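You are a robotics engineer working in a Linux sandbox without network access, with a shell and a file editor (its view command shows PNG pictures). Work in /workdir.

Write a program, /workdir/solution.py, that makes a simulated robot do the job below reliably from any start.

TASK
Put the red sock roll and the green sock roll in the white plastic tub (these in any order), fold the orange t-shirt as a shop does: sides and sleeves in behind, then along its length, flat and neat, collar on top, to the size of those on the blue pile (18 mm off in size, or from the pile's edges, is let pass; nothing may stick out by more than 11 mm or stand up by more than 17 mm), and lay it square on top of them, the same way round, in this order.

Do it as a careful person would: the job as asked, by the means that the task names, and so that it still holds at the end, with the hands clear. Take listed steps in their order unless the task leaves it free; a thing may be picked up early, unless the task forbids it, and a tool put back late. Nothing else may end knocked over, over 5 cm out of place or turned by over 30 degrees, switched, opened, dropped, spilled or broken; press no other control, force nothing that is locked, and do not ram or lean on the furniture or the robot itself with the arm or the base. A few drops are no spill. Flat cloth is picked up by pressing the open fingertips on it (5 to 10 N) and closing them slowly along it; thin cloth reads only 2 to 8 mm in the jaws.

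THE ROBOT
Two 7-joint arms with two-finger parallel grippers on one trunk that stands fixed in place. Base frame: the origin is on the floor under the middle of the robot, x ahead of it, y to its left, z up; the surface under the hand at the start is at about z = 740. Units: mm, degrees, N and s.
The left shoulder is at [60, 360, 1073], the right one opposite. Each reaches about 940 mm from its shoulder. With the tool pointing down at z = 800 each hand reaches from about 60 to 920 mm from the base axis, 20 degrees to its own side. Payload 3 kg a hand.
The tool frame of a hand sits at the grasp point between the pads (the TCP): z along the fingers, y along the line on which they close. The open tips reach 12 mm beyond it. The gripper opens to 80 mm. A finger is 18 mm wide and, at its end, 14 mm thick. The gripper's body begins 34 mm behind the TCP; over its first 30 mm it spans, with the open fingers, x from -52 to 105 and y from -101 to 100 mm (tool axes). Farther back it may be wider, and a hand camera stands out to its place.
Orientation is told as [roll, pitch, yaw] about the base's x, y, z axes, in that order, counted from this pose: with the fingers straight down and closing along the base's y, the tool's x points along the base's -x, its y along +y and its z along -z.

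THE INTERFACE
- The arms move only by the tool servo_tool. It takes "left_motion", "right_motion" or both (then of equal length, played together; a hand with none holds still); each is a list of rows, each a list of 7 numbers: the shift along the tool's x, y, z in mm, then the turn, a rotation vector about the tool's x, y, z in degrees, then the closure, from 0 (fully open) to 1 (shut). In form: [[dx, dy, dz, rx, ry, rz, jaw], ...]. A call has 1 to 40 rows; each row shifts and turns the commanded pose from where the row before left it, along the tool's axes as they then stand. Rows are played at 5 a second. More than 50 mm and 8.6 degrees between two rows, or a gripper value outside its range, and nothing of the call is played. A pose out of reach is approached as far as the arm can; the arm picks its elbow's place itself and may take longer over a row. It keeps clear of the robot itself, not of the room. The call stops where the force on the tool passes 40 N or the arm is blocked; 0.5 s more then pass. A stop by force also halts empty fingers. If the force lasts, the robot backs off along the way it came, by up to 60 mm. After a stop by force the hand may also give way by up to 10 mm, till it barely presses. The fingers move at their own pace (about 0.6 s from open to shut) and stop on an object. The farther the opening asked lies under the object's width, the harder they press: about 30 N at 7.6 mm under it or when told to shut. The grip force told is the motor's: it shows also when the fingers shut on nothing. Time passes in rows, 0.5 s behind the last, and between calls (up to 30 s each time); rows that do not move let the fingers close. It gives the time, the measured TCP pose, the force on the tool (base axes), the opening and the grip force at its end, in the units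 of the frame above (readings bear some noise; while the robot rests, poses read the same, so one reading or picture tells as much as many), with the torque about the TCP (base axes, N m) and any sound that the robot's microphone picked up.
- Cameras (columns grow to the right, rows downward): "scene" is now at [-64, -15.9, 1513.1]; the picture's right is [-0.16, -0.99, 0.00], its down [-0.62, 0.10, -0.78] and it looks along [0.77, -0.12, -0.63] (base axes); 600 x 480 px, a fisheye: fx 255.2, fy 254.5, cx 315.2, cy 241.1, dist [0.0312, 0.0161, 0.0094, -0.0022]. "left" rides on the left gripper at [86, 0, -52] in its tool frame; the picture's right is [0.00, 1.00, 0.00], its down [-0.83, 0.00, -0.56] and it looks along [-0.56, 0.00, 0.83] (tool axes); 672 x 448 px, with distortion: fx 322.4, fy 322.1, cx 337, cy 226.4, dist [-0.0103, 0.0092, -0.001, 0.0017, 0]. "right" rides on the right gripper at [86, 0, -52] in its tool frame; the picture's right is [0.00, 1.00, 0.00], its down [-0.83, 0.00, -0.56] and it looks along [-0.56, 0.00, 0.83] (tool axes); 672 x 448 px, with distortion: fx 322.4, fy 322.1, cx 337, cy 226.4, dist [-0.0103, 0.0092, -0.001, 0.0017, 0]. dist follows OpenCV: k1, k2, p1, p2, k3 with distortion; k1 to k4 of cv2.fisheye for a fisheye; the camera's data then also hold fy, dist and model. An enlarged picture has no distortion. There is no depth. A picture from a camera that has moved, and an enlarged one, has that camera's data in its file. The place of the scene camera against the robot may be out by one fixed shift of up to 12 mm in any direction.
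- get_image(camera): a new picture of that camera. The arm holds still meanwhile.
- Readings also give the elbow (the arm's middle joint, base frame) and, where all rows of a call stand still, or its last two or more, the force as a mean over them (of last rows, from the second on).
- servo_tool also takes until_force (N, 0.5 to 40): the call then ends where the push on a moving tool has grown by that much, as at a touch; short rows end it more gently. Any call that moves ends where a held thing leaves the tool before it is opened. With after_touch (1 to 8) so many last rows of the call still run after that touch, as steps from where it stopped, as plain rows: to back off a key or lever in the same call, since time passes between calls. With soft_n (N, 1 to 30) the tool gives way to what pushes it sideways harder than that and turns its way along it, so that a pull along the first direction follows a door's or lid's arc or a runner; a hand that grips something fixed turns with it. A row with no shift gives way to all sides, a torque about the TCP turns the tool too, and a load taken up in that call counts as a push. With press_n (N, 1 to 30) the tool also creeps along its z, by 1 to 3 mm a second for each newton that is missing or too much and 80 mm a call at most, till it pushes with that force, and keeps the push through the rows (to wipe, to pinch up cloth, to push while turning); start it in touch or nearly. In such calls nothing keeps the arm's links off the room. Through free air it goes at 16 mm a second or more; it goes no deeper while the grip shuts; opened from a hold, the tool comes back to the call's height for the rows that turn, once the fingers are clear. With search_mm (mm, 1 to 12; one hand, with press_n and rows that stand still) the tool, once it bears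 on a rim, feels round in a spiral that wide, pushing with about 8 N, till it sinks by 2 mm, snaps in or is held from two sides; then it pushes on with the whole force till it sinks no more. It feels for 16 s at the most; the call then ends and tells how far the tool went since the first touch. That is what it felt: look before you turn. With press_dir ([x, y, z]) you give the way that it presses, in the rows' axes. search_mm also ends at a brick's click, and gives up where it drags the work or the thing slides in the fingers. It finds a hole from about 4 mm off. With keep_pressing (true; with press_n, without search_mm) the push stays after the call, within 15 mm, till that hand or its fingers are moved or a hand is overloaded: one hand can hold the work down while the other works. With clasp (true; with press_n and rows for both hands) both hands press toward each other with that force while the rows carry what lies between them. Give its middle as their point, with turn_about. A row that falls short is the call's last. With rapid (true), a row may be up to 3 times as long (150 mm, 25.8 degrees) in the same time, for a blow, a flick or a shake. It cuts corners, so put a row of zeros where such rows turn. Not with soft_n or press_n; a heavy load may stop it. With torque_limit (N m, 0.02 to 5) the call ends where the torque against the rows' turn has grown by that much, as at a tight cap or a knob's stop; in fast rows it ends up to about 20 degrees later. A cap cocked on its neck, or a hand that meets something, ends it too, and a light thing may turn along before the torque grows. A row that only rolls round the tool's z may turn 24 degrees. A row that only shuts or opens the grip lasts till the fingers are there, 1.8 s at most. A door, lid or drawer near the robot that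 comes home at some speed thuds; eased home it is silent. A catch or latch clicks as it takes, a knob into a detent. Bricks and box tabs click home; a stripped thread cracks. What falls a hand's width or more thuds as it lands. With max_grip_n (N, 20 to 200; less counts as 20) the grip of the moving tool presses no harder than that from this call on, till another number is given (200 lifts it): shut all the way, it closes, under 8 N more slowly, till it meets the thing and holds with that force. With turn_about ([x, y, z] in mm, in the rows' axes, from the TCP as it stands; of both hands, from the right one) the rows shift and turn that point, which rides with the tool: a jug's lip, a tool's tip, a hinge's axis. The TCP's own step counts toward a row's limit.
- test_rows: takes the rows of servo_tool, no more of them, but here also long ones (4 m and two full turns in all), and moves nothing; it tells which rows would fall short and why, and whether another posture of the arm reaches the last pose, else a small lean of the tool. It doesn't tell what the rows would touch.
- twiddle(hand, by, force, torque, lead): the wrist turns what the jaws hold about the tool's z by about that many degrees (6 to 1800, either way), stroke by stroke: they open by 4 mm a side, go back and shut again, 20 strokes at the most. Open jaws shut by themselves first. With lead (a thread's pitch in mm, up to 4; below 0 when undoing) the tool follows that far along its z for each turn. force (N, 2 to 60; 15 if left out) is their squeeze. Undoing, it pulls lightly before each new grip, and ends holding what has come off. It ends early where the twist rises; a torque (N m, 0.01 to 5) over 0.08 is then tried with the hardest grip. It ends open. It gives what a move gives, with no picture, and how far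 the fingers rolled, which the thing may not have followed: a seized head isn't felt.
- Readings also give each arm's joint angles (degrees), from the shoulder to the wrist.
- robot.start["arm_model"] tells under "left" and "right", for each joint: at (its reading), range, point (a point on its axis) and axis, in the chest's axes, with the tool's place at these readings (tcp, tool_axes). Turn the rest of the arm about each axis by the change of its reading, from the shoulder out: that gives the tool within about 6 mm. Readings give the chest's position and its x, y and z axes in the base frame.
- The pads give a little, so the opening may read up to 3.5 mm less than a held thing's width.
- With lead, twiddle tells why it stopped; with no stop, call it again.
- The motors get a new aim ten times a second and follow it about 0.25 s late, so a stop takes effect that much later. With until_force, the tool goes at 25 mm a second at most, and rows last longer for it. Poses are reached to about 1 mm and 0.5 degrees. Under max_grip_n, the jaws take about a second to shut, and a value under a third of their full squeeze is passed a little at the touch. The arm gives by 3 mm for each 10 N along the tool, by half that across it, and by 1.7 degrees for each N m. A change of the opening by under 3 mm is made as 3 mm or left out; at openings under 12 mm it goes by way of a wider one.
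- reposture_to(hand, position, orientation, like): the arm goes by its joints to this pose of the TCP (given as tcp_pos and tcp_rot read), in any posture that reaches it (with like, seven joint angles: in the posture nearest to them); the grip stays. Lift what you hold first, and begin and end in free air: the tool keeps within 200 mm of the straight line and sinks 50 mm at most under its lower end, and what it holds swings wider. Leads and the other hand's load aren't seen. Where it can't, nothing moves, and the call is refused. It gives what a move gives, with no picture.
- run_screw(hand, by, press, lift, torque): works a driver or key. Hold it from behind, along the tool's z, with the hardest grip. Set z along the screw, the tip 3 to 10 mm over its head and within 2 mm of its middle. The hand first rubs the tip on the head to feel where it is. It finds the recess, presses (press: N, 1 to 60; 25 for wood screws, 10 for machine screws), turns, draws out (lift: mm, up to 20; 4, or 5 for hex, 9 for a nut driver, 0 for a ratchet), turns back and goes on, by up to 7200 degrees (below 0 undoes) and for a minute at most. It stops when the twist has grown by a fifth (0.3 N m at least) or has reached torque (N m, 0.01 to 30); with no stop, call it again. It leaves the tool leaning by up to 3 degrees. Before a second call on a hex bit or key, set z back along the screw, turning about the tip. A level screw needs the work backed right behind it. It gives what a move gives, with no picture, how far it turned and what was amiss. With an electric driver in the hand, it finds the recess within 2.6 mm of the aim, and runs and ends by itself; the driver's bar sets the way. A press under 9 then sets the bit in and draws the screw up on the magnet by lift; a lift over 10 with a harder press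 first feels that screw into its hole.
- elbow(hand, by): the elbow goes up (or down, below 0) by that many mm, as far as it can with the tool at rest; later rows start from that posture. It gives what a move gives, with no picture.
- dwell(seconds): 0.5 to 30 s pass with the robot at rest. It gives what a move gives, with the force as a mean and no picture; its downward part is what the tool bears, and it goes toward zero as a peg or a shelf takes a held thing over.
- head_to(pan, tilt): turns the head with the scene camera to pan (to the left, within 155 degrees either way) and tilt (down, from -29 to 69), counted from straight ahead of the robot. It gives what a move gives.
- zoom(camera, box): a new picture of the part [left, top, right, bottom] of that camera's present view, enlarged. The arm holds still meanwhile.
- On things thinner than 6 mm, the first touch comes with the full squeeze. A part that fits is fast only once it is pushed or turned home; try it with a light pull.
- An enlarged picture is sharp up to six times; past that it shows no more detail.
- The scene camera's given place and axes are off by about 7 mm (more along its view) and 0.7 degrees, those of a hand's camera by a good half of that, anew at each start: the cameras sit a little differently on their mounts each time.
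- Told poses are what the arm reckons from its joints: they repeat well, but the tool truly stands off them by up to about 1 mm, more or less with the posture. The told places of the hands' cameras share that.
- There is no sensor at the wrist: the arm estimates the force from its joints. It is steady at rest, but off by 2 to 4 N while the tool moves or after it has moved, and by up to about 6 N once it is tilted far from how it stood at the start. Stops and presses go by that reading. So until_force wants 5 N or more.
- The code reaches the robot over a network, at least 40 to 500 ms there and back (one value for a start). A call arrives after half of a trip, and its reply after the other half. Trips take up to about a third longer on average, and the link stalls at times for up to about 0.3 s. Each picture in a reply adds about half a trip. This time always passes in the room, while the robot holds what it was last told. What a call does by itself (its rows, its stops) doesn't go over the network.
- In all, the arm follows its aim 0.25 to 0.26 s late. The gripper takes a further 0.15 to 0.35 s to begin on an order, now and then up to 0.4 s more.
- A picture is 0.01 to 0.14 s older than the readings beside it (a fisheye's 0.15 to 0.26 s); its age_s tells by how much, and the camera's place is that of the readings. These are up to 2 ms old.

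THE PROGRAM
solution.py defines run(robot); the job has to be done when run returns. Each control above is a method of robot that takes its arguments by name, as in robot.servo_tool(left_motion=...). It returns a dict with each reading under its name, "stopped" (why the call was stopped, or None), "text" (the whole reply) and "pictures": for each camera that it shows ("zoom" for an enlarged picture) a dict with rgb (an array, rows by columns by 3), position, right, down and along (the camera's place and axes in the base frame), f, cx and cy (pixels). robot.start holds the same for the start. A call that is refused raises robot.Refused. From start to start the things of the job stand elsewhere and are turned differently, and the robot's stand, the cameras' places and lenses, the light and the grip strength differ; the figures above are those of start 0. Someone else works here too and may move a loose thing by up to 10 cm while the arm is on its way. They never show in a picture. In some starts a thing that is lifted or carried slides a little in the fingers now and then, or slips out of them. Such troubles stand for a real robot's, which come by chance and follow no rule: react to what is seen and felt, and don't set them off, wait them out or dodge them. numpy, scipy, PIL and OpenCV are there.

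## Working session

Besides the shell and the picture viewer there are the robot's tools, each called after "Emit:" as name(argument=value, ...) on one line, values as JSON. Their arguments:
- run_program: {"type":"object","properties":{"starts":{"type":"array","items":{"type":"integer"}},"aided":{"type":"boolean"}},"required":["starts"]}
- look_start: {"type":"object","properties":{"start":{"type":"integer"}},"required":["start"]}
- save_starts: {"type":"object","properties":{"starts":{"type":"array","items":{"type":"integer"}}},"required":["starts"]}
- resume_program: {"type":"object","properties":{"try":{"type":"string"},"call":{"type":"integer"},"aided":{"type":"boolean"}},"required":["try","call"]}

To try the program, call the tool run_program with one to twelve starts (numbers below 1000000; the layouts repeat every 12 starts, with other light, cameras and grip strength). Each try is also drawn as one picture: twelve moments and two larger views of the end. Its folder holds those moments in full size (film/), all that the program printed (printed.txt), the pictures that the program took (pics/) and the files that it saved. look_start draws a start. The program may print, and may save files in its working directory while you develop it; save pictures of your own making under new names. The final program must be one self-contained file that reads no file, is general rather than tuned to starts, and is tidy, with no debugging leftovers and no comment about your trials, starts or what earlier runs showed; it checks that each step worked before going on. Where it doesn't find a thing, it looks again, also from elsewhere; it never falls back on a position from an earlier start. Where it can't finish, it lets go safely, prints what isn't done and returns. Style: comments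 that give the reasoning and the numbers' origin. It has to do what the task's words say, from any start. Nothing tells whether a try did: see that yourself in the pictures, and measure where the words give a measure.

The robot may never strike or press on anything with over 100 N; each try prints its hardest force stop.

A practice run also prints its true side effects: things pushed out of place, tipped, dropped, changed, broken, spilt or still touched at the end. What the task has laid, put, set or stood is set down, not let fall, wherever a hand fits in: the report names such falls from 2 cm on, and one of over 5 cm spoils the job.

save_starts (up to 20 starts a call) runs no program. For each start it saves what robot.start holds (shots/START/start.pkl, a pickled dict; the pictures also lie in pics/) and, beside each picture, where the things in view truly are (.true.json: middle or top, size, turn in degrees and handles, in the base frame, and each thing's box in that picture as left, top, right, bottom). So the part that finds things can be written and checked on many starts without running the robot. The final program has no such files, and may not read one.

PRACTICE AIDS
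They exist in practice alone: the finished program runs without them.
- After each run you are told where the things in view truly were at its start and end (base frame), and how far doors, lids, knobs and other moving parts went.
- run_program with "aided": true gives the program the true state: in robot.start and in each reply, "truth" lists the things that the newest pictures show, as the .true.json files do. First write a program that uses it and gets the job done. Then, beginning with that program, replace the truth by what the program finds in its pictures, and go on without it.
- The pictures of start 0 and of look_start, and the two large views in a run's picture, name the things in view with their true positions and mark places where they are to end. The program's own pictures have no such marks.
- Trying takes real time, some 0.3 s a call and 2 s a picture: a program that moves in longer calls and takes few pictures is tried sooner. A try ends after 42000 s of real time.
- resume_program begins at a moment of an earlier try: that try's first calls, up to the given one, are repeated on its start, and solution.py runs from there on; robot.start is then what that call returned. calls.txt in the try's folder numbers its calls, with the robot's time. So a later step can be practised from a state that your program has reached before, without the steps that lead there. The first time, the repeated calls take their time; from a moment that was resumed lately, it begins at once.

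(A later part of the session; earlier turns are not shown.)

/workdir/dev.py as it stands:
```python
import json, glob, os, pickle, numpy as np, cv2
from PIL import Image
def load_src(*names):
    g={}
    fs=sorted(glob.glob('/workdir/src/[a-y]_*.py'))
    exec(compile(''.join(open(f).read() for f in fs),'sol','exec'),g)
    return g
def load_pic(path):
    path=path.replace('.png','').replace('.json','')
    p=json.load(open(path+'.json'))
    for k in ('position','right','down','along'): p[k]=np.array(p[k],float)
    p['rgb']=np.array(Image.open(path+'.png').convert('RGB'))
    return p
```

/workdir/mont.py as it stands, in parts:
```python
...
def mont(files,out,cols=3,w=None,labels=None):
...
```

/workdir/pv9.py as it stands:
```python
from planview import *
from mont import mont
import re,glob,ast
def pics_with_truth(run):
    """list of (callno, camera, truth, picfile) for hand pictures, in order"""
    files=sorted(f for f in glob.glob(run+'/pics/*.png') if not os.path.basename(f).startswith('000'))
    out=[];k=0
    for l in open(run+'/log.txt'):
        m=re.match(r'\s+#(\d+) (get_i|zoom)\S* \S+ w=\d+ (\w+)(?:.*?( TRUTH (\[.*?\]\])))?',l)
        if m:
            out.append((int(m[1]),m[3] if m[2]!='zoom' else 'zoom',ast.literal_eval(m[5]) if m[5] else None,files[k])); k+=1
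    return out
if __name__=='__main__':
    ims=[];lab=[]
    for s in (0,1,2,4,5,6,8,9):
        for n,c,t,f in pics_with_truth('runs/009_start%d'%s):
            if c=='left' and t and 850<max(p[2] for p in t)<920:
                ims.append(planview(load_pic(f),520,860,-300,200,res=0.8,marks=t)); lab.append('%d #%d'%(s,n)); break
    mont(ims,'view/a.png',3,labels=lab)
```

```bash
cd /workdir && cat src/h_open.py src/spy.py pk.py show.py; ls runs | tail -30
```

```text
# ---------------------------------------------------------------- opening the shirt out
# The lowest point of a hanging cloth is a corner, and a cloth that is trailed onto the table lies
# with that corner bare at its end. From a cuff it is the opposite corner of the hem. Held by
# those two, the other sleeve hangs free, and its shoulder is on the same side as the hem corner.
# Held by that shoulder and that corner, the whole shirt hangs open.

DIAGONAL = 520.0                              # cuff to hem corner is 577 mm, less the grips and some slack
FOLD = 112.0                                  # a fold pinched here comes to lie 98 mm aside
SHOULDER_GRIP, HEM_GRIP = (FOLD, 44.0), (FOLD, LENGTH - 14)       # a whole finger inside the edge
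SIDE_SPAN = HEM_GRIP[1] - SHOULDER_GRIP[1]
CUFF_HANG = CUFF[0][0] + FOLD - RIDGE         # how low the far cuff hangs from a fold's line
HEM_AT = 372.0                                # as far left as the right hand can follow
FARTHEST = 878.0                              # reach along the table from the shoulder, leaning 33 degrees
PILE_WAITS = -425.0                           # from here a quarter turn brings the pile up to the folded shirt
FITS = 3.0                                    # a flat part fits the pattern to 1 or 2 mm, any other to 4 or more
FRONT_RING = 0.04                             # the front's collar seam reads 0.07 to 0.09, plain cloth 0.015


def empty_basket(cell):
    """Lift the heap out and trail it onto the table between the pile and the basket."""
    arms = cell.arms
    for height in (53.0, 35.0, 20.0, 20.0, None):
        picture = cell.view("left", cell.boxes["basket"].middle[1], -6.0)
        basket = cell.find("basket", "left", picture)
        cloth = points_of(opened(plan(picture, TABLE + 40, coloured(picture, "orange")) > 0.5, 5))
        cloth = cloth[basket.gap(cloth) < -12]
        if len(cloth) * GRID ** 2 < 400:
            return
        if height is None:
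            raise Trouble("the shirt is still in the basket")
        middle = cloth[np.argmin(np.linalg.norm(cloth - cloth.mean(0), axis=1))]
        along, aside = basket.local(middle)
        middle = basket.middle + np.clip(along, -120, 120) * heading(basket.turn) + np.clip(aside, -65, 65) * across(heading(basket.turn))
        grip = pose(middle, TABLE + height, basket.turn, PINCH)
        begin = max(cell.boxes["pile"].corners()[:, 1].max() + 50, -300.0)
        last = pose((660.0, basket.corners()[:, 1].min() - 70), TABLE + 60, 0.0, SHUT)
        try:
            arms.must({"left": changed(grip, z=CLEAR), "right": cell.parked("right")}, {"left": grip, "speed": 25},
                      {"left": changed(grip, opening=SHUT)})
            if arms.holds("left"):
                # The heap hangs 250 mm low. It goes down more gently than 45 degrees, so its end trails.
                carry(cell, {"left": pose(middle, TABLE + 350, 0.0, SHUT)}, {"left": changed(last, xy=(660.0, begin), z=TABLE + 300)},
                      {"left": changed(last, xy=(660.0, begin + 15), z=TABLE + 265)}, {"left": last, "speed": 40}, *release({"left": last}))
        except Trouble as trouble:
            print("emptying the basket:", trouble)
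            let_go(cell)


def make_room(cell):
    """Push the basket and the pile out of the way, and choose where along the table the shirt is to lie."""
    basket, pile = cell.boxes["basket"], cell.boxes["pile"]
    cell.move_basket(basket.moved((905 + basket.length / 2, max(basket.middle[1], 240.0)), 0.0), 25.0)
    if pile.middle[1] > PILE_WAITS + 25:
        cell.slide_pile("pile", pile.moved((pile.middle[0] - 10, PILE_WAITS), pile.turn), 25.0)
    cell.hem = min(HEM_AT, cell.left_edge - 20)
    # While the shirt is spread, its shoulder has to pass the tub.
    passing = cell.boxes["tub"].corners()[:, 1].max() + 50 + LENGTH - SHOULDER_GRIP[1]
    cell.lane = min(max(cell.hem - 18, passing), cell.left_edge - 20) - (LENGTH - HEM_GRIP[1]) - SIDE_SPAN / 2


def trail(cell, hand, *legs):
    """Hang the shirt from the hand and trail it toward the hand's side, then go on with the legs."""
    def spot(x, y, height):
        return {hand: pose((x, 20.0 + y * SIDE[hand]), TABLE + height, -55.0 * SIDE[hand], SHUT)}

    # The shirt hangs 550 mm low from a corner. The hand stays high enough to keep it off the pile.
    here = cell.arms.at(hand)
    carry(cell, {hand: changed(here, z=max(here[2], TABLE + 150)), OTHER[hand]: cell.parked(OTHER[hand])},
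          spot(700, -80, 610), {**spot(720, -110, 590), "rows": 2}, spot(690, 60, 480), spot(650, 220, 390), *legs)


def let_go(cell):
    """Lay the shirt on the middle of the table if a hand has it, and open both hands."""
    hand = keep_one(cell)
    if hand:
        last = {hand: pose((660.0, 20.0 + 100 * SIDE[hand]), TABLE + 90, -55.0 * SIDE[hand], SHUT)}
        trail(cell, hand, last, *release(last))


def take_end(cell, hand):
    """Trail the shirt from the hand and take its end with the other."""
    other, side = OTHER[hand], SIDE[hand]
    trail(cell, hand, {hand: pose((600.0, 20.0 + 330 * side), TABLE + 280, -55.0 * side, SHUT)})
    pinch_tip(cell, other, *look(cell, other, 20.0 - 80 * side, TABLE + 4).tip(heading(-100 * side)))


def pair(x, y, span, height, lead=(0.0, 0.0), yaw=85.0):
    """Both shut hands side by side about y. The left one is ahead by lead, in x and in height."""
    return {"left": pose((x + lead[0], y + span / 2), TABLE + height + lead[1], -yaw, SHUT),
            "right": pose((x, y - span / 2), TABLE + height, yaw, SHUT)}


def draw_apart(cell, place, span):
    """Lift the shirt to place(span). False if it comes taut before the hands are that far apart."""
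    arms = cell.arms
    sure = min(np.linalg.norm(arms.at("left")[:3] - arms.at("right")[:3]) + 20, span - 10)
    carry(cell, {h: changed(arms.at(h), z=max(arms.at(h)[2], TABLE + 80)) for h in HANDS}, place(sure))
    return carry(cell, {**place(span), "speed": 5}, until_force=10)


def lay_diagonal(cell, y):
    """Trail the part below the taut diagonal onto the table, away from its edge, and let the right hand go."""
    # That part hangs 340 mm low. Its end is drawn over the table's front edge, which smooths it.
    end = {"left": pose((860.0, y + 230), TABLE + 75, -85.0, SHUT), "right": pose((830.0, y - 220), TABLE + 60, 85.0, SHUT)}
    carry(cell, pair(cell.front - 40, y, DIAGONAL, 400), pair(cell.front - 40, y, DIAGONAL, 270), pair(660, y, DIAGONAL, 170),
          pair(825, y + 10, DIAGONAL - 20, 95), end, *release({"right": end["right"]}))


def find_shirt(cell):
    """A sight of the whole shirt, wherever it lies on the table."""
    for hand, y in (("right", -120.0), ("left", 150.0), ("right", -400.0), ("left", 400.0)):
        try:
            sight = look(cell, hand, y, TABLE + 6)
        except Trouble:
            continue
        middle = sight.points[:, 1].mean()
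        return sight if abs(middle - y) < 120 else look(cell, "left" if middle > 0 else "right", middle, TABLE + 6)
    raise Lost("the shirt is not on the table")


def take_by_side(cell, tries):
    """End with the right hand on a shoulder and the left on the hem corner below it."""
    arms = cell.arms
    y = max(60.0, cell.boxes["pile"].corners()[:, 1].max() + 255)
    for attempt in range(tries):
        try:
            if not any(arms.holds(h) for h in HANDS):
                pinch_tip(cell, "right", *find_shirt(cell).tip(heading(-90 + 35 * (attempt % 3))))
            hand = "right" if arms.holds("right") else "left"
            take_end(cell, hand)
            if not draw_apart(cell, lambda span: pair(720, 40, span, 420), DIAGONAL):
                # The first grip was not on a corner, but the second is.
                carry(cell, {hand: changed(arms.at(hand), opening=OPEN)}, {hand: cell.parked(hand)})
                continue
            lay_diagonal(cell, y)
            sight = look(cell, "right", y - 90)
            lie, mirror = sight.fit(SLEEVE_PART, -1, 38.0, 45.0), sight.fit(SLEEVE_PART, 1, -38.0, 45.0)
            note("sleeve", lie, mirror)
            if lie.misfit < min(mirror.misfit, FITS):
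                pinch(cell, right=pinch_pose(cell, "right", lie.at((-FOLD, SHOULDER_GRIP[1])), lie.turn, slack=30.0))
                return
            if mirror.misfit < FITS:          # the left hand had the cuff: begin again from the free sleeve
                arms.must(*release({"left": arms.at("left")}), {"left": cell.parked("left")})
                tip = mirror.at(CUFF[0])
                pinch_tip(cell, "right", tip, unit(mirror.at((200.0, 140.0)) - tip))
        except Trouble as trouble:
            print("opening the shirt:", trouble)
            keep_one(cell)
    raise Trouble("the shirt could not be opened out")


def spread(cell, lead, further):
    """Draw the shirt over the table's front edge, away from the robot, which smooths its near side.

    What lay beyond the grips comes to lie on top. The left hand is ahead by lead along the cloth if it
    holds the hem's corner, not the fold's line. The right one ends that much further on than the left.
    """
    def at(x, height, slope):
        poses = pair(cell.front + x, cell.lane, SIDE_SPAN, height, lead * heading(slope))
        farthest = shoulder("right")[0] + np.sqrt(FARTHEST ** 2 - (poses["right"][1] - shoulder("right")[1]) ** 2)
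        poses["right"][0] = min(poses["right"][0] + further * max(x, 0) / 300, farthest)
        return poses

    draw_apart(cell, lambda span: pair(620, cell.lane, span, CUFF_HANG + 40, (0.0, lead)), SIDE_SPAN)
    end = at(300 if lead else 310, 35, 35)
    carry(cell, at(-60, CUFF_HANG + 20, 90), at(-60, 200, 90), at(70, 120, 55), {**at(260, 70, 40), "speed": 40},
          {**end, "speed": 25}, *release(end))


def open_out(cell, tries):
    """Lay the shirt face down with its collar to the right and its far side folded in.

    Returns the sight of it, and the lies of its near sleeve and of its near hem corner.
    """
    cell.arms.raise_elbows()
    take_by_side(cell, tries)
    spread(cell, 60.0, 0.0)
    for turned in range(4):
        sight = look(cell, "left", cell.lane - 20)
        top, hem = sight.fit(TOP_PART, -1, 90.0, 30.0), sight.fit(HEM_PART, -1, 90.0, 30.0)
        right, left = top.at((-FOLD, SHOULDER_GRIP[1])), hem.at((-FOLD, HEM_GRIP[1]))
        span, misfit = np.linalg.norm(left - right), max(top.misfit, hem.misfit)
        note("spread", top, hem, span, sight.ring(top))
        # If the shirt is smooth, its two ends agree on how it lies, to 3 degrees and 17 mm.
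        smooth = abs(top.turn - hem.turn) < 5.5 and np.linalg.norm(top.origin - hem.origin) < 30
        if turned and smooth and sight.ring(top) < FRONT_RING and misfit < FITS:
            return sight, top, hem
        if turned == 3 or misfit > FITS + 1.5 or not SIDE_SPAN - 80 < span < SIDE_SPAN + 25:
            break
        # Taken by the near fold's line and spread again, the shirt turns over with that side folded in.
        ridge = bearing(left - right)
        pinch(cell, right=pinch_pose(cell, "right", right, ridge), left=pinch_pose(cell, "left", left, ridge - 180))
        spread(cell, 0.0, 52.0)               # far enough for the near cuff to come onto the table
    raise Trouble("the shirt does not lie open")


import time as _time, json as _json
_LOG = open("log.txt", "a"); _ST = open("state.jsonl", "a")
def print(*a):
    _LOG.write(" ".join(str(x) for x in a) + "\n"); _LOG.flush()
np.set_printoptions(precision=1, suppress=True, linewidth=200)
PEEK = globals().get("PEEK", False)
_CELL = []
_init = Cell.__init__
def _init2(self, robot):
    _init(self, robot); _CELL.append(self)
Cell.__init__ = _init2
def _box(b): return [list(map(float, b.middle)), float(b.turn), float(b.length), float(b.width), float(b.top)]
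def _dump(n):
    if _CELL:
        c = _CELL[-1]
        _ST.write(_json.dumps(dict(n=n, errors={h: list(map(float, e)) for h, e in c.errors.items()}, boxes={k: _box(b) for k, b in c.boxes.items()},
            home={k: _box(b) for k, b in getattr(c, "home", {}).items()}, front=None if c.front is None else float(c.front), left_edge=float(min(c.left_edge, 9999)), lane=float(getattr(c, "lane", 0) or 0), hem=float(c.hem or 0),
            yaw={h: float(v) for h, v in c.arms.yaw.items()}, opening={h: float(v) for h, v in c.arms.opening.items()})) + "\n"); _ST.flush()
def restore(robot, s):
    c = Cell(robot); c.errors = {h: np.array(e) for h, e in s["errors"].items()}; c.boxes = {k: Box(*b) for k, b in s["boxes"].items()}
    c.home = {k: Box(*b) for k, b in s["home"].items()}; c.front = c.arms.front = s["front"]; c.left_edge = s.get("left_edge", 9999); c.lane = s["lane"]; c.hem = s["hem"]; c.arms.yaw = s["yaw"]; c.arms.opening = s["opening"]
    robot._n = s["n"]
    return c
def peek(cell, box=(165, 70, 465, 370)):
    cell.robot.zoom(camera="scene", box=list(box))
class Spy:
    def __init__(self, robot):
        self._r = robot; self.start = robot.start; self.Refused = robot.Refused; self._t = robot.start["time"]; self._n = 0; self._w = _time.time()
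    def __getattr__(self, name):
        def call(**k):
            _dump(self._n)
            r = getattr(self._r, name)(**k); self._n += 1
            s = "  #%d %s t=%.1f(+%.1f) w=%.0f" % (self._n, name[:5], r.get("time", self._t), r.get("time", self._t) - self._t, _time.time() - self._w); self._t = r.get("time", self._t)
            if name == "servo_tool":
                s += " %dr " % len(k.get("left_motion") or k.get("right_motion")) + " ".join(n for n in k if "motion" not in n)
                for h in HANDS:
                    if h + "_motion" in k:
                        s += " %s%s%s w%.1f F%s" % (h[0].upper(), np.round(r[h + "_tcp_pos"]).astype(int), np.round(r[h + "_tcp_rot"]).astype(int), r[h + "_width"], np.round(r[h + "_ft_force"]).astype(int)) + " e%s" % np.round(r[h + "_elbow"]).astype(int) + (" q%s" % np.round(r[h + "_joint angles"]).astype(int) if abs(r["left_tcp_pos"][1] - r["right_tcp_pos"][1]) < 100 else "")
                s += " " + " ".join(l[:170] for l in r["text"].split("\n") if not l.startswith(("time", "left_", "right_", "chest", "head", "left joints", "right joints", "truth", "stops so far")))
            elif name in ("elbow", "reposture_to"):
                h = k["hand"]; s += " %s %s%s e%s q%s " % (h, np.round(r[h + "_tcp_pos"]).astype(int), np.round(r[h + "_tcp_rot"]).astype(int), np.round(r[h + "_elbow"]).astype(int), np.round(r[h + "_joint angles"]).astype(int))
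                s += " ".join(l[:170] for l in r["text"].split("\n") if not l.startswith(("time", "left_", "right_", "chest", "head", "left joints", "right joints", "truth", "stops so far")))
            elif name in ("get_image", "zoom"):
                s += " " + k["camera"]
                for t in r.get("truth") or []:
                    if "orange" in t.get("name", "") and t["lies_open"] != 0.19: s += " TRUTH %s top %d open %.2f" % (np.array(t["own_corners"] + [t["neck"]]).astype(int).tolist(), t["top_z"], t["lies_open"]) + (" CORNERS %s" % np.array(t["corners"]).astype(int).tolist() if t["lies_open"] < 0.65 else "")
                    if "blue" in t.get("name", "") and t["centre"][2] > 765: s += " BLUE %s %s" % (t["centre"][:2], t["yaw"])
            print(s)
            if PEEK and name == "servo_tool" and not set(k) & {"press_n"} and any(0.8 < r[h + "_width"] < 14 and r[h + "_tcp_pos"][2] > 880 for h in HANDS):
                self.zoom(camera="scene", box=[165, 70, 465, 370])
            return r
        return call
_run = run
def run(robot):
    spy = Spy(robot)
    try:
        if robot.start['time'] == 0 and globals().get("HEAD", True): spy.head_to(pan=3, tilt=35)
        _run(spy)
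    except Exception:
        import traceback; print(traceback.format_exc()); raise
    finally:
        _dump(spy._n)
"""python3 pk.py RUN key index x0 x1 y0 y1 res z starts... : close plans of the picture before a note"""
from stage import *
from packet import fixed, line
run0,key,idx=sys.argv[1],sys.argv[2],int(sys.argv[3]); x0,x1,y0,y1,res,z=map(float,sys.argv[4:10])
ims=[];lab=[]
for s in sys.argv[10:]:
    run='runs/%s_start%s'%(run0,s); b=before(run,key)
    if len(b)>idx and b:
        n,c,t,f=b[idx]; tz=re.search(r'top (\d+)',line(run,n))
        ims.append(planview(fixed(run,f,n),x0,x1,y0,y1,z=z,res=res,marks=t or ())); lab.append('s%s #%d top %s'%(s,n,tz[1] if tz else ''))
mont(ims,'view/a.png',4 if len(ims)>6 else 3,labels=lab)
from pv9 import *
import sys
def show(run,first=0,last=999,cols=2,out='view/a.png',res=0.9,box=(470,960,-230,430)):
    ims=[];lab=[]
    for n,c,t,f in pics_with_truth('runs/'+run):
        if not first<=n<=last: continue
        if c in('zoom','scene'):
            im=Image.open(f).convert('RGB'); h=int((box[1]-box[0])/res); ims.append(np.array(im.resize((int(im.width*h/im.height),h))))
        else: ims.append(planview(load_pic(f),*box,res=res,marks=t or ()))
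        lab.append('%s #%d %s'%(run,n,c))
    return ims,lab
if __name__=='__main__':
    ims,lab=show(sys.argv[1],*map(int,sys.argv[2:4])); mont(ims,'view/a.png',3 if len(ims)>4 else 2,labels=lab)
018_start4
018_start5
018_start6
018_start7
018_start8
018_start9
019_start0
019_start1
019_start10
019_start11
019_start2
019_start3
019_start4
019_start5
019_start6
019_start7
019_start8
019_start9
020_start0
020_start1
020_start10
020_start11
020_start2
020_start3
020_start4
020_start5
020_start6
020_start7
020_start8
020_start9
```

```bash
cd /workdir && cp -r src src_v8 && ls runs/020_start3 runs/020_start3/film && tail -32 runs/020_start3/log.txt | cut -c1-420
```

```text
runs/020_start3:
calls.txt
film
film.png
log.txt
pics
printed.txt
solution.py
state.jsonl

runs/020_start3/film:
00_0s.png
01_24s.png
02_52s.png
03_68s.png
04_93s.png
05_112s.png
06_147s.png
07_180s.png
08_231s.png
09_279s.png
10_354s.png
11_402s.png
  #139 servo t=333.8(+2.8) w=6129 10r  R[ 680 -269  762][  0 -15  90] w80.1 F[1 0 0] e[ 326 -299 1253] 
  #140 servo t=334.8(+1.0) w=6133 1r  R[ 679 -281  762][  0 -15  90] w80.1 F[0 0 0] e[ 326 -304 1254] 
  #141 servo t=339.1(+4.3) w=6150 15r  R[ 673 -146 1115][0 6 0] w80.1 F[ 0  0 -1] e[ 228 -260 1334] 
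  #142 get_i t=339.1(+0.0) w=6151 right TRUTH [[598, 356, 751], [690, 354, 747], [626, 276, 746], [585, 247, 749], [659, 352, 747]] top 785 open 0.29 CORNERS [[765, 357, 748], [544, 355, 750], [546, 134, 762], [769, 137, 747]] BLUE [645.0, -138.0] -5.0
  #143 servo t=342.3(+3.2) w=6163 11r  R[ 633 -283  866][  0 -15  85] w80.1 F[-1  0  0] e[ 252 -309 1332] 
  #144 servo t=345.1(+2.8) w=6174 7r  R[ 633 -283  763][  0 -15  85] w80.1 F[0 1 1] e[ 306 -298 1279] 
  #145 servo t=346.5(+1.4) w=6181 4r  R[ 656 -250  762][  0 -15  90] w80.1 F[-1 -1  1] e[ 315 -288 1264] 
  #146 servo t=347.3(+0.8) w=6186 1r  R[ 656 -262  763][  0 -15  90] w80.1 F[ 0 -1  0] e[ 315 -293 1265] 
  #147 servo t=350.9(+3.6) w=6202 15r  R[ 671 -125 1114][0 6 0] w80.1 F[ 0  0 -1] e[ 229 -250 1329] 
  #148 get_i t=350.9(+0.0) w=6203 right TRUTH [[598, 356, 751], [690, 354, 747], [626, 276, 746], [585, 247, 749], [659, 352, 747]] top 785 open 0.29 CORNERS [[765, 357, 748], [544, 355, 750], [546, 134, 762], [769, 137, 747]] BLUE [645.0, -121.0] -2.0
  #149 servo t=354.3(+3.4) w=6215 12r  R[ 645 -266  867][  0 -15  89] w80.1 F[0 0 1] e[ 260 -303 1325] 
  #150 servo t=356.3(+2.0) w=6225 7r  R[ 644 -266  763][  0 -15  89] w80.1 F[1 0 1] e[ 310 -292 1272] 
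  #151 servo t=357.9(+1.6) w=6233 5r  R[ 655 -189  762][  0 -15  90] w80.1 F[ 1 -2 -1] e[ 310 -261 1258] 
  #152 servo t=358.7(+0.8) w=6236 1r  R[ 656 -201  763][  0 -15  90] w80.1 F[-1  1  0] e[ 311 -267 1259] 
  #153 servo t=362.4(+3.7) w=6250 15r  R[ 670  -64 1114][0 6 0] w80.1 F[ 0  0 -2] e[ 238 -224 1310] 
  #154 get_i t=362.4(+0.0) w=6251 right TRUTH [[598, 356, 751], [690, 354, 747], [626, 276, 746], [585, 247, 749], [659, 352, 747]] top 785 open 0.29 CORNERS [[765, 357, 748], [544, 355, 750], [546, 134, 762], [769, 137, 747]] BLUE [644.0, -61.0] 3.0
pile [[646.8 -60. ] 90.0 232x201] [[655.5 -62.2] 90.0 231x208]
  #155 servo t=366.2(+3.8) w=6264 11r  L[ 672  255 1115][ 0 10  0] w79.8 F[ 0 -3 -1] e[ 231  221 1314] R[ 502 -539 1042][0 0 0] w80.1 F[0 1 0] e[  56 -449 1387] 
  #156 get_i t=366.2(+0.0) w=6265 left TRUTH [[598, 356, 751], [690, 354, 747], [626, 276, 746], [585, 247, 749], [659, 352, 747]] top 785 open 0.29 CORNERS [[765, 357, 748], [544, 355, 750], [546, 134, 762], [769, 137, 747]]
packet [[657.2 244.5] 90.0 238x228] [-111.0, -110.0] [114.0, 107.0] [225.0, 217.0] [[-115.0, 111.0], [-116.0, 118.0], [-118.0, 112.0], [-113.0, 119.0], [-110.0, 110.0]]
  #157 servo t=372.9(+6.7) w=6293 25r  L[761 273 928][ -3   0 160] w39.8 F[ 0 -1  1] e[ 299  241 1261] R[557  15 924][  3 -29   7] w38.0 F[ 0 -1  0] e[ 167 -214 1344] 
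  #158 repos t=375.2(+2.3) w=6301 right [556  16 925][  3 -29   7] e[ 196 -249 1349] q[ 43  18  -9 126 -43  11  68] 
  #159 elbow t=376.5(+1.3) w=6305 left [761 274 928][ -3   0 160] e[ 304  286 1277] q[-157  -37  161   88   10   56 -198] left hand out of reach, approached as far as the arm can: row 1
  #160 elbow t=377.4(+0.9) w=6308 right [556  16 925][  3 -29   7] e[ 196 -249 1349] q[ 43  18  -9 126 -42  11  68] right hand out of reach, approached as far as the arm can: row 1
  #161 servo t=379.8(+2.4) w=6332 9r  L[760 145 762][ -3   0 160] w39.8 F[ 0 -2  2] e[ 326  189 1154] q[-139  -63  148   76   33   50 -198] R[552 145 764][  3 -29   7] w38.0 F[ 0 -1  1] e[ 243 -132 1219] q[ 55  49 -12 100 -46  10  84] 
  #162 servo t=386.8(+7.0) w=6610 8r press_n L[762 145 756][ -3   0 160] w8.1 F[-1 -1  8] e[ 328  189 1148] q[-140  -64  148   74   33   50 -198] R[558 147 757][  4 -29   7] w7.5 F[-1 -2  8] e[ 246 -129 1210] q[ 54  51 -12  98 -45   9  85] 
  #163 servo t=393.5(+6.7) w=6861 26r  L[ 748 -149  904][  6  19 161] w55.9 F[1 0 0] e[ 284  129 1131] q[-125  -68  141   50   43   52 -178] R[ 550 -154  906][ 14 -30   4] w56.2 F[-1 -1  0] e[ 207 -319 1362] q[ 22  13 -12 143 -61 -15  67] 
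  #164 servo t=394.7(+1.2) w=6865 3r  L[747 -20 908][  6  20 161] w55.9 F[ 0 -2  0] e[ 259  147 1220] R[ 549 -284  905][ 14 -30   4] w56.2 F[0 1 0] e[ 216 -371 1360] 
  #165 servo t=400.4(+5.7) w=6883 25r  L[ 500  539 1045][0 0 0] w80.1 F[ 2 -1 -1] e[ 183  186 1320] 
  #166 servo t=401.8(+1.4) w=6889 7r  R[ 566 -252  934][ 13 -25   4] w63.2 F[-2 -2  1] e[ 225 -297 1348] right hand out of reach, approached as far as the arm can: row 2 (row 2: joint 6, 7 at its end (1 is at the shoulder); short by 49.0 mm and 7.0 degrees)
TROUBLE a move was cut short: out of reach
  #167 zoom t=401.8(+0.0) w=6892 scene TRUTH [[583, 51, 750], [677, 52, 747], [620, -15, 777], [572, -52, 790], [642, 37, 746]] top 820 open 0.29 CORNERS [[753, 59, 746], [531, 52, 750], [542, -169, 791], [759, -161, 789]] BLUE [639.0, -142.0] 1.0
```

```bash
cd /workdir && tail -22 runs/020_start2/log.txt | cut -c1-420; cat packet.py stage.py planview.py mont.py | head -120
```

```text
  #142 servo t=364.4(+3.8) w=6532 12r  R[ 661 -280  866][  0 -15  93] w80.0 F[ 0  1 -1] e[ 269 -277 1310] 
  #143 servo t=366.5(+2.1) w=6538 7r  R[ 660 -278  762][  0 -15  93] w80.0 F[ 1  1 -2] e[ 314 -264 1255] 
  #144 servo t=368.3(+1.8) w=6544 5r  R[ 662 -200  764][  0 -15  91] w80.0 F[0 0 1] e[ 303 -232 1249] 
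  #145 servo t=369.4(+1.1) w=6547 1r  R[ 662 -212  763][  0 -15  91] w80.0 F[-1  1 -2] e[ 305 -237 1250] 
  #146 servo t=373.3(+3.9) w=6556 15r  R[ 671  -73 1115][0 6 0] w80.0 F[ 0 -1  0] e[ 231 -201 1302] 
  #147 get_i t=373.3(+0.0) w=6558 right TRUTH [[606, 344, 757], [689, 343, 747], [631, 226, 754], [596, 225, 749], [658, 343, 747]] top 782 open 0.28 CORNERS [[763, 344, 748], [553, 341, 742], [547, 122, 760], [771, 126, 758]] BLUE [648.0, -73.0] 6.0
pile [[649.  -73.5] 95.8 231x208] [[657.  -72.8] 91.6 231x210]
  #148 servo t=376.8(+3.5) w=6565 11r  L[ 672  242 1115][ 0 10  0] w78.0 F[2 1 0] e[ 230  217 1312] R[ 501 -540 1041][0 0 0] w80.0 F[0 0 0] e[  39 -503 1366] 
  #149 get_i t=376.8(+0.0) w=6567 left TRUTH [[606, 344, 757], [689, 343, 747], [631, 226, 754], [596, 225, 749], [658, 343, 747]] top 782 open 0.28 CORNERS [[763, 344, 748], [553, 341, 742], [547, 122, 760], [771, 126, 758]]
packet [[660.4 235.1] 90.8 241x228] [-115.0, -101.0] [114.0, 105.0] [229.0, 206.0] [[-116.0, 109.0], [-117.0, 119.0], [-119.0, 109.0], [-115.0, 120.0], [-114.0, 108.0]]
  #150 servo t=383.5(+6.7) w=6582 24r  L[764 260 927][ -3   0 161] w24.8 F[ 2 -1  0] e[ 301  235 1255] R[557  -4 921][  3 -28   8] w25.0 F[ 1 -1  0] e[ 149 -198 1342] 
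  #151 repos t=385.6(+2.1) w=6587 right [556  -3 926][  3 -29   8] e[ 194 -259 1353] q[ 41  16  -9 129 -44  10  67] 
  #152 elbow t=387.1(+1.5) w=6591 left [764 260 927][ -3   0 161] e[ 306  278 1271] q[-155  -39  160   86   11   57 -197] left hand out of reach, approached as far as the arm can: row 1
  #153 elbow t=388.1(+1.0) w=6593 right [556  -3 926][  3 -29   8] e[ 194 -259 1353] q[ 41  16  -9 129 -44  10  66] right hand out of reach, approached as far as the arm can: row 1
  #154 servo t=390.7(+2.6) w=6613 9r  L[765 130 761][ -3   0 161] w24.8 F[1 0 2] e[ 327  185 1141] q[-139  -66  147   71   34   53 -195] R[552 127 763][  3 -29   8] w25.0 F[-1 -1  0] e[ 244 -137 1225] q[ 54  48 -13 103 -49   7  86] 
  #155 servo t=397.9(+7.2) w=6888 8r press_n L[767 130 755][ -3   0 161] w7.6 F[2 0 8] e[ 329  186 1136] q[-139  -66  147   70   34   53 -195] R[558 128 757][  4 -29   7] w6.8 F[-4 -3  9] e[ 249 -136 1217] q[ 54  50 -13 101 -48   8  85] 
  #156 servo t=410.3(+12.4) w=7204 26r  L[ 759 -166  904][  9  25 163] w56.2 F[1 0 0] e[ 287  129 1114] q[-125  -71  141   47   46   46 -177] R[ 558 -191  903][ 14 -29   5] w56.2 F[ 0 -1  2] e[ 225 -343 1354] q[  8  16  -5 135 -92 -16  92] 
  #157 servo t=411.8(+1.5) w=7208 3r  L[758 -36 906][  9  25 163] w56.2 F[ 3 -1  0] e[ 263  143 1209] R[ 557 -322  905][ 14 -29   5] w56.2 F[ 1  0 -1] e[ 228 -389 1352] 
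  #158 servo t=417.6(+5.8) w=7224 25r  L[ 499  538 1044][0 0 0] w79.2 F[ 1 -1  0] e[ 181  189 1324] 
  #159 servo t=419.8(+2.2) w=7229 8r  R[ 571 -291  931][ 13 -24   5] w62.2 F[ 0 -2 -1] e[ 236 -332 1346] right hand out of reach, approached as far as the arm can: row 2 (row 2: joint 6, 7 at its end (1 is at the shoulder); short by 44.0 mm and 6.0 degrees)
TROUBLE a move was cut short: out of reach
  #160 zoom t=419.8(+0.0) w=7231 scene TRUTH [[591, 42, 794], [678, 49, 788], [624, -65, 796], [586, -81, 790], [645, 31, 788]] top 819 open 0.30 CORNERS [[748, 61, 776], [538, 42, 785], [553, -193, 796], [769, -177, 782]] BLUE [649.0, -78.0] 5.0
"""python3 packet.py RUN starts... : plan of the packet on the pile"""
from stage import *
import json
def fixed(run,f,n):
    p=load_pic(f); st=[json.loads(l) for l in open(run+'/state.jsonl')][-1]; hand=re.search('left|right',os.path.basename(f))[0]
    R=np.stack([p['right'],p['down'],p['along']],1)@np.linalg.inv(np.array([[0,1,0],[-.829,0,-.559],[-.559,0,.829]]).T)
    return g['remounted'](dict(p,tool=R),np.array(st['errors'][hand]))
def line(run,n): return [l for l in open(run+'/log.txt') if l.startswith('  #%d '%n)][0]
if __name__=='__main__':
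    ims=[];lab=[]
    for s in sys.argv[2:]:
        run='runs/%s_start%s'%(sys.argv[1],s)
        for n,c,t,f in before(run,'packet'):
            l=line(run,n); m=re.search(r'BLUE (\[.*?\]) (\S+)',l); c0=ast.literal_eval(m[1]) if m else [668,-250]
            im=planview(fixed(run,f,n),c0[0]-150,c0[0]+170,c0[1]-160,c0[1]+160,z=792,res=0.7,marks=t or ())
            if m:
                b=g['Box'](c0,float(m[2]),215,244,0).corners(); cv2.polylines(im,[np.c_[(c0[1]+160-b[:,1])/0.7,(c0[0]+170-b[:,0])/0.7].astype(np.int32)],True,(255,0,0),1)
            tz=re.search(r'top (\d+)',l); ims.append(im); lab.append('s%s top %s'%(s,tz[1] if tz else ''))
    mont(ims,'view/a.png',4,labels=lab)
"""python3 stage.py RUN key starts... : plan views of the picture logged just before the note line `key`"""
from pv9 import *
import sys
def before(run,key):
    pics=pics_with_truth(run); last=None; out=[]; k=0
    for l in open(run+'/log.txt'):
        m=re.match(r'\s+#(\d+) (get_i|zoom)',l)
        if m:
            if m[2]=='get_i': last=pics[k]
            k+=1
        elif l.startswith(key): out.append(last)
    return out
if __name__=='__main__':
    ims=[];lab=[]
    for s in sys.argv[3:]:
        for n,c,t,f in before('runs/%s_start%s'%(sys.argv[1],s),sys.argv[2]):
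            ims.append(planview(load_pic(f),480,980,-200,440,res=1.0,marks=t or ())); lab.append('s%s #%d'%(s,n))
    mont(ims,'view/a.png',3,labels=lab)
from dev import *
import sys
g=load_src(); project=g['project']
def planview(p,x0=480,x1=1000,y0=-500,y1=200,z=743,res=0.6,marks=()):
    xs=np.arange(x1,x0,-res); ys=np.arange(y1,y0,-res)
    G=np.stack(np.broadcast_arrays(xs[:,None],ys[None,:],z),-1)
    u,v=project(p,G); im=cv2.remap(p['rgb'],u.astype(np.float32),v.astype(np.float32),cv2.INTER_CUBIC)
    for x in range(int(np.ceil(x0/50)*50),int(x1),50):
        r=int((x1-x)/res); cv2.line(im,(0,r),(12,r),(255,255,255),1); cv2.putText(im,str(x),(14,r+4),0,0.4,(255,255,255),1)
        for y in range(int(np.ceil(y0/50)*50),int(y1),50): cv2.circle(im,(int((y1-y)/res),r),1,(255,255,255),-1)
    for y in range(int(np.ceil(y0/50)*50),int(y1),50):
        c=int((y1-y)/res); cv2.line(im,(c,0),(c,12),(255,255,255),1); cv2.putText(im,str(y),(c-12,24),0,0.4,(255,255,255),1)
    for k,m in enumerate(marks):
        c=(int((y1-m[1])/res),int((x1-m[0])/res)); cv2.circle(im,c,4,(0,0,255),1); cv2.putText(im,'ABCDN'[k%5],(c[0]+5,c[1]),0,0.5,(0,0,255),1)
    return im
import sys
from PIL import Image, ImageDraw
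def mont(files,out,cols=3,w=None,labels=None):
    ims=[Image.open(f).convert('RGB') if isinstance(f,str) else Image.fromarray(f) for f in files]
    if w: ims=[i.resize((w,int(i.height*w/i.width)),Image.LANCZOS) for i in ims]
    W=max(i.width for i in ims);H=max(i.height for i in ims)
    rows=(len(ims)+cols-1)//cols
    M=Image.new('RGB',(W*cols,H*rows))
    for k,i in enumerate(ims):
        M.paste(i,((k%cols)*W,(k//cols)*H))
        t=labels[k] if labels else (files[k].split('/')[-1] if isinstance(files[k],str) else str(k))
        ImageDraw.Draw(M).text(((k%cols)*W+3,(k//cols)*H+3),t,fill=(255,255,0))
    M.save(out)
if __name__=='__main__':
    mont(sys.argv[4:],sys.argv[1],int(sys.argv[2]),int(sys.argv[3]) or None)
```

```bash
cd /workdir && for s in 2 3 4 5 9 10 11; do echo s$s; grep -E "^(variant|pile|packet)" runs/020_start$s/log.txt | cut -c1-200; grep -E "BLUE" runs/020_start$s/log.txt | tail -2 | sed 's/.*TRUTH//' | cut -c1-260; grep -E "26r|27r|25r  L.*R" runs/020_start$s/log.txt | tail -1 | cut -c1-60; done; python3 - <<'E'
from mont import mont
import glob
from PIL import Image
import numpy as np
ims=[];lab=[]
for s in (2,3,4,5,9,10,11):
    f=sorted(glob.glob('runs/020_start%d/pics/*zoom*.png'%s))[-1]
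    im=Image.open(f).convert('RGB'); w,h=im.size
    ims.append(np.array(im.crop((int(w*.3),int(h*.35),int(w*.8),int(h*.85))).resize((480,480),Image.LANCZOS))); lab.append('s%d'%s)
mont(ims,'view/a.png',4,labels=lab)
E
```

```text
s2
variant 2 side 12.0 30.0 0.0 g 0.0 180.0 nose 26.0 120.0 0.0 ('left', 'right')
packet [[659.9 234.6] 91.6 240x230] [-115.0, -99.0] [114.0, 107.0] [229.0, 207.0] [[-116.0, 110.0], [-117.0, 119.0], [-120.0, 110.0], [-116.0, 120.0], [-115.0, 106.0]]
pile [[649.  -73.5] 95.8 231x208] [[657.  -72.8] 91.6 231x210]
packet [[660.4 235.1] 90.8 241x228] [-115.0, -101.0] [114.0, 105.0] [229.0, 206.0] [[-116.0, 109.0], [-117.0, 119.0], [-119.0, 109.0], [-115.0, 120.0], [-114.0, 108.0]]
 [[606, 344, 757], [689, 343, 747], [631, 226, 754], [596, 225, 749], [658, 343, 747]] top 782 open 0.28 CORNERS [[763, 344, 748], [553, 341, 742], [547, 122, 760], [771, 126, 758]] BLUE [648.0, -73.0] 6.0
 [[591, 42, 794], [678, 49, 788], [624, -65, 796], [586, -81, 790], [645, 31, 788]] top 819 open 0.30 CORNERS [[748, 61, 776], [538, 42, 785], [553, -193, 796], [769, -177, 782]] BLUE [649.0, -78.0] 5.0
  #156 servo t=410.3(+12.4) w=7204 26r  L[ 759 -166  904][  
s3
variant 3 side 8.0 24.0 20.0 g 0.0 180.0 nose 38.0 120.0 0.0 ('left', 'right')
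packet [[657.2 244.5] 90.0 238x228] [-111.0, -111.0] [114.0, 107.0] [225.0, 218.0] [[-115.0, 112.0], [-116.0, 117.0], [-118.0, 112.0], [-113.0, 119.0], [-110.0, 110.0]]
pile [[646.8 -60. ] 90.0 232x201] [[655.5 -62.2] 90.0 231x208]
packet [[657.2 244.5] 90.0 238x228] [-111.0, -110.0] [114.0, 107.0] [225.0, 217.0] [[-115.0, 111.0], [-116.0, 118.0], [-118.0, 112.0], [-113.0, 119.0], [-110.0, 110.0]]
 [[598, 356, 751], [690, 354, 747], [626, 276, 746], [585, 247, 749], [659, 352, 747]] top 785 open 0.29 CORNERS [[765, 357, 748], [544, 355, 750], [546, 134, 762], [769, 137, 747]] BLUE [644.0, -61.0] 3.0
 [[583, 51, 750], [677, 52, 747], [620, -15, 777], [572, -52, 790], [642, 37, 746]] top 820 open 0.29 CORNERS [[753, 59, 746], [531, 52, 750], [542, -169, 791], [759, -161, 789]] BLUE [639.0, -142.0] 1.0
  #163 servo t=393.5(+6.7) w=6861 26r  L[ 748 -149  904][  6
s4
variant 4 side 12.0 30.0 40.0 g 40.0 205.0 nose 38.0 80.0 0.0 ('left', 'right')
packet [[653.7 257.2] 85.5 230x228] [-116.0, -97.0] [112.0, 90.0] [229.0, 187.0] [[-112.0, 113.0], [-111.0, 114.0], [-114.0, 111.0], [-113.0, 112.0], [-108.0, 115.0]]
pile [[626.5 -46.5] 90.0 232x206] [[629.9 -44.6] 85.5 231x209]
packet [[653.5 257.3] 86.1 231x226] [-117.0, -95.0] [111.0, 91.0] [228.0, 186.0] [[-111.0, 115.0], [-111.0, 114.0], [-114.0, 110.0], [-114.0, 108.0], [-109.0, 114.0]]
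 [[623, 371, 761], [681, 362, 747], [704, 294, 749], [540, 217, 746], [649, 342, 756]] top 788 open 0.26 CORNERS [[566, 380, 748], [542, 158, 763], [755, 149, 766], [756, 369, 747]] BLUE [625.0, -44.0] -1.0
 [[589, 75, 769], [675, 66, 756], [693, 2, 788], [526, -89, 788], [645, 62, 763]] top 819 open 0.27 CORNERS [[537, 78, 765], [537, -147, 805], [745, -145, 785], [746, 67, 745]] BLUE [613.0, -105.0] -9.0
  #154 servo t=381.9(+7.4) w=6915 25r  L[ 728 -134  906][  3
s5
variant 5 side 8.0 24.0 0.0 g 40.0 205.0 nose 38.0 80.0 0.0 ('left', 'right')
packet [[656.5 273.8] 90.0 252x230] [-111.0, -108.0] [116.0, 104.0] [227.0, 213.0] [[-124.0, 98.0], [-124.0, 114.0], [-126.0, 106.0], [-120.0, 123.0], [-116.0, 113.0]]
pile [[647.1 -39. ] 94.8 232x208] [[654.  -39.3] 90.0 230x208]
packet [[658. 273.] 90.0 253x229] [-112.0, -110.0] [116.0, 103.0] [228.0, 213.0] [[-125.0, 99.0], [-124.0, 115.0], [-126.0, 107.0], [-120.0, 122.0], [-115.0, 113.0]]
 [[601, 369, 750], [697, 362, 750], [639, 306, 753], [617, 302, 745], [654, 380, 747]] top 779 open 0.29 CORNERS [[757, 380, 770], [548, 370, 750], [543, 151, 754], [767, 166, 753]] BLUE [646.0, -39.0] 4.0
 [[589, 62, 790], [696, 61, 790], [632, 9, 793], [612, -9, 786], [643, 72, 789]] top 821 open 0.30 CORNERS [[759, 77, 805], [536, 63, 793], [547, -157, 792], [761, -136, 792]] BLUE [646.0, -49.0] 4.0
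  #162 servo t=373.1(+7.2) w=7072 25r  L[ 759 -128  905][  5
s9
variant 9 side 8.0 24.0 20.0 g 0.0 160.0 nose 38.0 80.0 20.0 ('left', 'right')
packet [[662.5 232.3] 97.3 235x227] [-115.0, -103.0] [111.0, 109.0] [226.0, 213.0] [[-116.0, 116.0], [-116.0, 115.0], [-116.0, 116.0], [-112.0, 115.0], [-108.0, 115.0]]
pile [[643.2 -70.8] 98.1 231x204] [[655.5 -70. ] 97.3 231x208]
packet [[665.2 231.6] 97.6 236x229] [-116.0, -103.0] [110.0, 111.0] [226.0, 214.0] [[-116.0, 115.0], [-116.0, 117.0], [-117.0, 116.0], [-113.0, 115.0], [-110.0, 115.0]]
 [[603, 341, 750], [697, 353, 756], [635, 239, 745], [653, 194, 749], [666, 333, 746]] top 780 open 0.29 CORNERS [[762, 359, 751], [543, 334, 745], [565, 110, 754], [781, 141, 743]] BLUE [639.0, -70.0] 10.0
 [[594, 50, 778], [683, 61, 783], [615, -41, 787], [638, -93, 788], [640, 34, 789]] top 820 open 0.30 CORNERS [[739, 63, 755], [540, 51, 772], [544, -182, 791], [760, -162, 787]] BLUE [642.0, -82.0] 8.0
  #147 servo t=396.8(+11.5) w=7553 25r  L[ 754 -165  908][ 1
s10
variant 10 side 12.0 30.0 40.0 g 40.0 160.0 nose 38.0 120.0 20.0 ('left', 'right')
packet [[650.  265.3] 89.0 238x222] [-113.0, -97.0] [111.0, 106.0] [223.0, 203.0] [[-110.0, 109.0], [-113.0, 106.0], [-118.0, 103.0], [-117.0, 119.0], [-118.0, 106.0]]
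pile [[639.2 -41.2] 90.0 231x198] [[644.8 -40.9] 89.0 231x206]
packet [[649.  264.8] 90.0 237x224] [-113.0, -96.0] [111.0, 108.0] [224.0, 204.0] [[-108.0, 112.0], [-111.0, 108.0], [-117.0, 104.0], [-117.0, 117.0], [-117.0, 106.0]]
 [[608, 366, 756], [684, 363, 747], [623, 281, 769], [594, 267, 749], [650, 354, 767]] top 788 open 0.26 CORNERS [[554, 377, 742], [536, 158, 756], [752, 148, 755], [758, 363, 747]] BLUE [634.0, -43.0] 0.0
 [[586, 77, 790], [679, 68, 788], [616, -4, 803], [579, -27, 792], [652, 71, 789]] top 815 open 0.28 CORNERS [[748, 67, 774], [535, 82, 784], [533, -146, 792], [742, -148, 793]] BLUE [634.0, -43.0] 0.0
  #166 servo t=435.8(+6.9) w=7684 27r  L[ 734 -153  902][  5
s11
variant 11 side 8.0 24.0 0.0 g 40.0 160.0 nose 38.0 120.0 20.0 ('left', 'right')
packet [[655.3 248. ] 90.8 248x224] [-110.0, -101.0] [110.0, 107.0] [221.0, 208.0] [[-120.0, 106.0], [-121.0, 108.0], [-123.0, 107.0], [-122.0, 123.0], [-122.0, 111.0]]
pile [[648.  -64.2] 94.5 232x207] [[655.5 -63.9] 90.8 232x208]
packet [[658. 249.] 90.0 248x224] [-112.0, -104.0] [109.0, 104.0] [221.0, 209.0] [[-121.0, 105.0], [-122.0, 113.0], [-124.0, 106.0], [-121.0, 124.0], [-122.0, 110.0]]
 [[603, 351, 750], [694, 342, 756], [612, 278, 761], [593, 214, 755], [661, 355, 748]] top 774 open 0.28 CORNERS [[766, 346, 749], [553, 355, 743], [544, 130, 750], [767, 129, 754]] BLUE [647.0, -64.0] 5.0
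 [[564, 28, 772], [673, 40, 770], [597, -36, 798], [586, -105, 794], [636, 34, 765]] top 815 open 0.28 CORNERS [[735, 53, 748], [517, 21, 761], [553, -194, 793], [763, -159, 774]] BLUE [642.0, -126.0] 1.0
  #150 servo t=399.7(+7.3) w=6901 25r  L[756 268 926][ -3   
```

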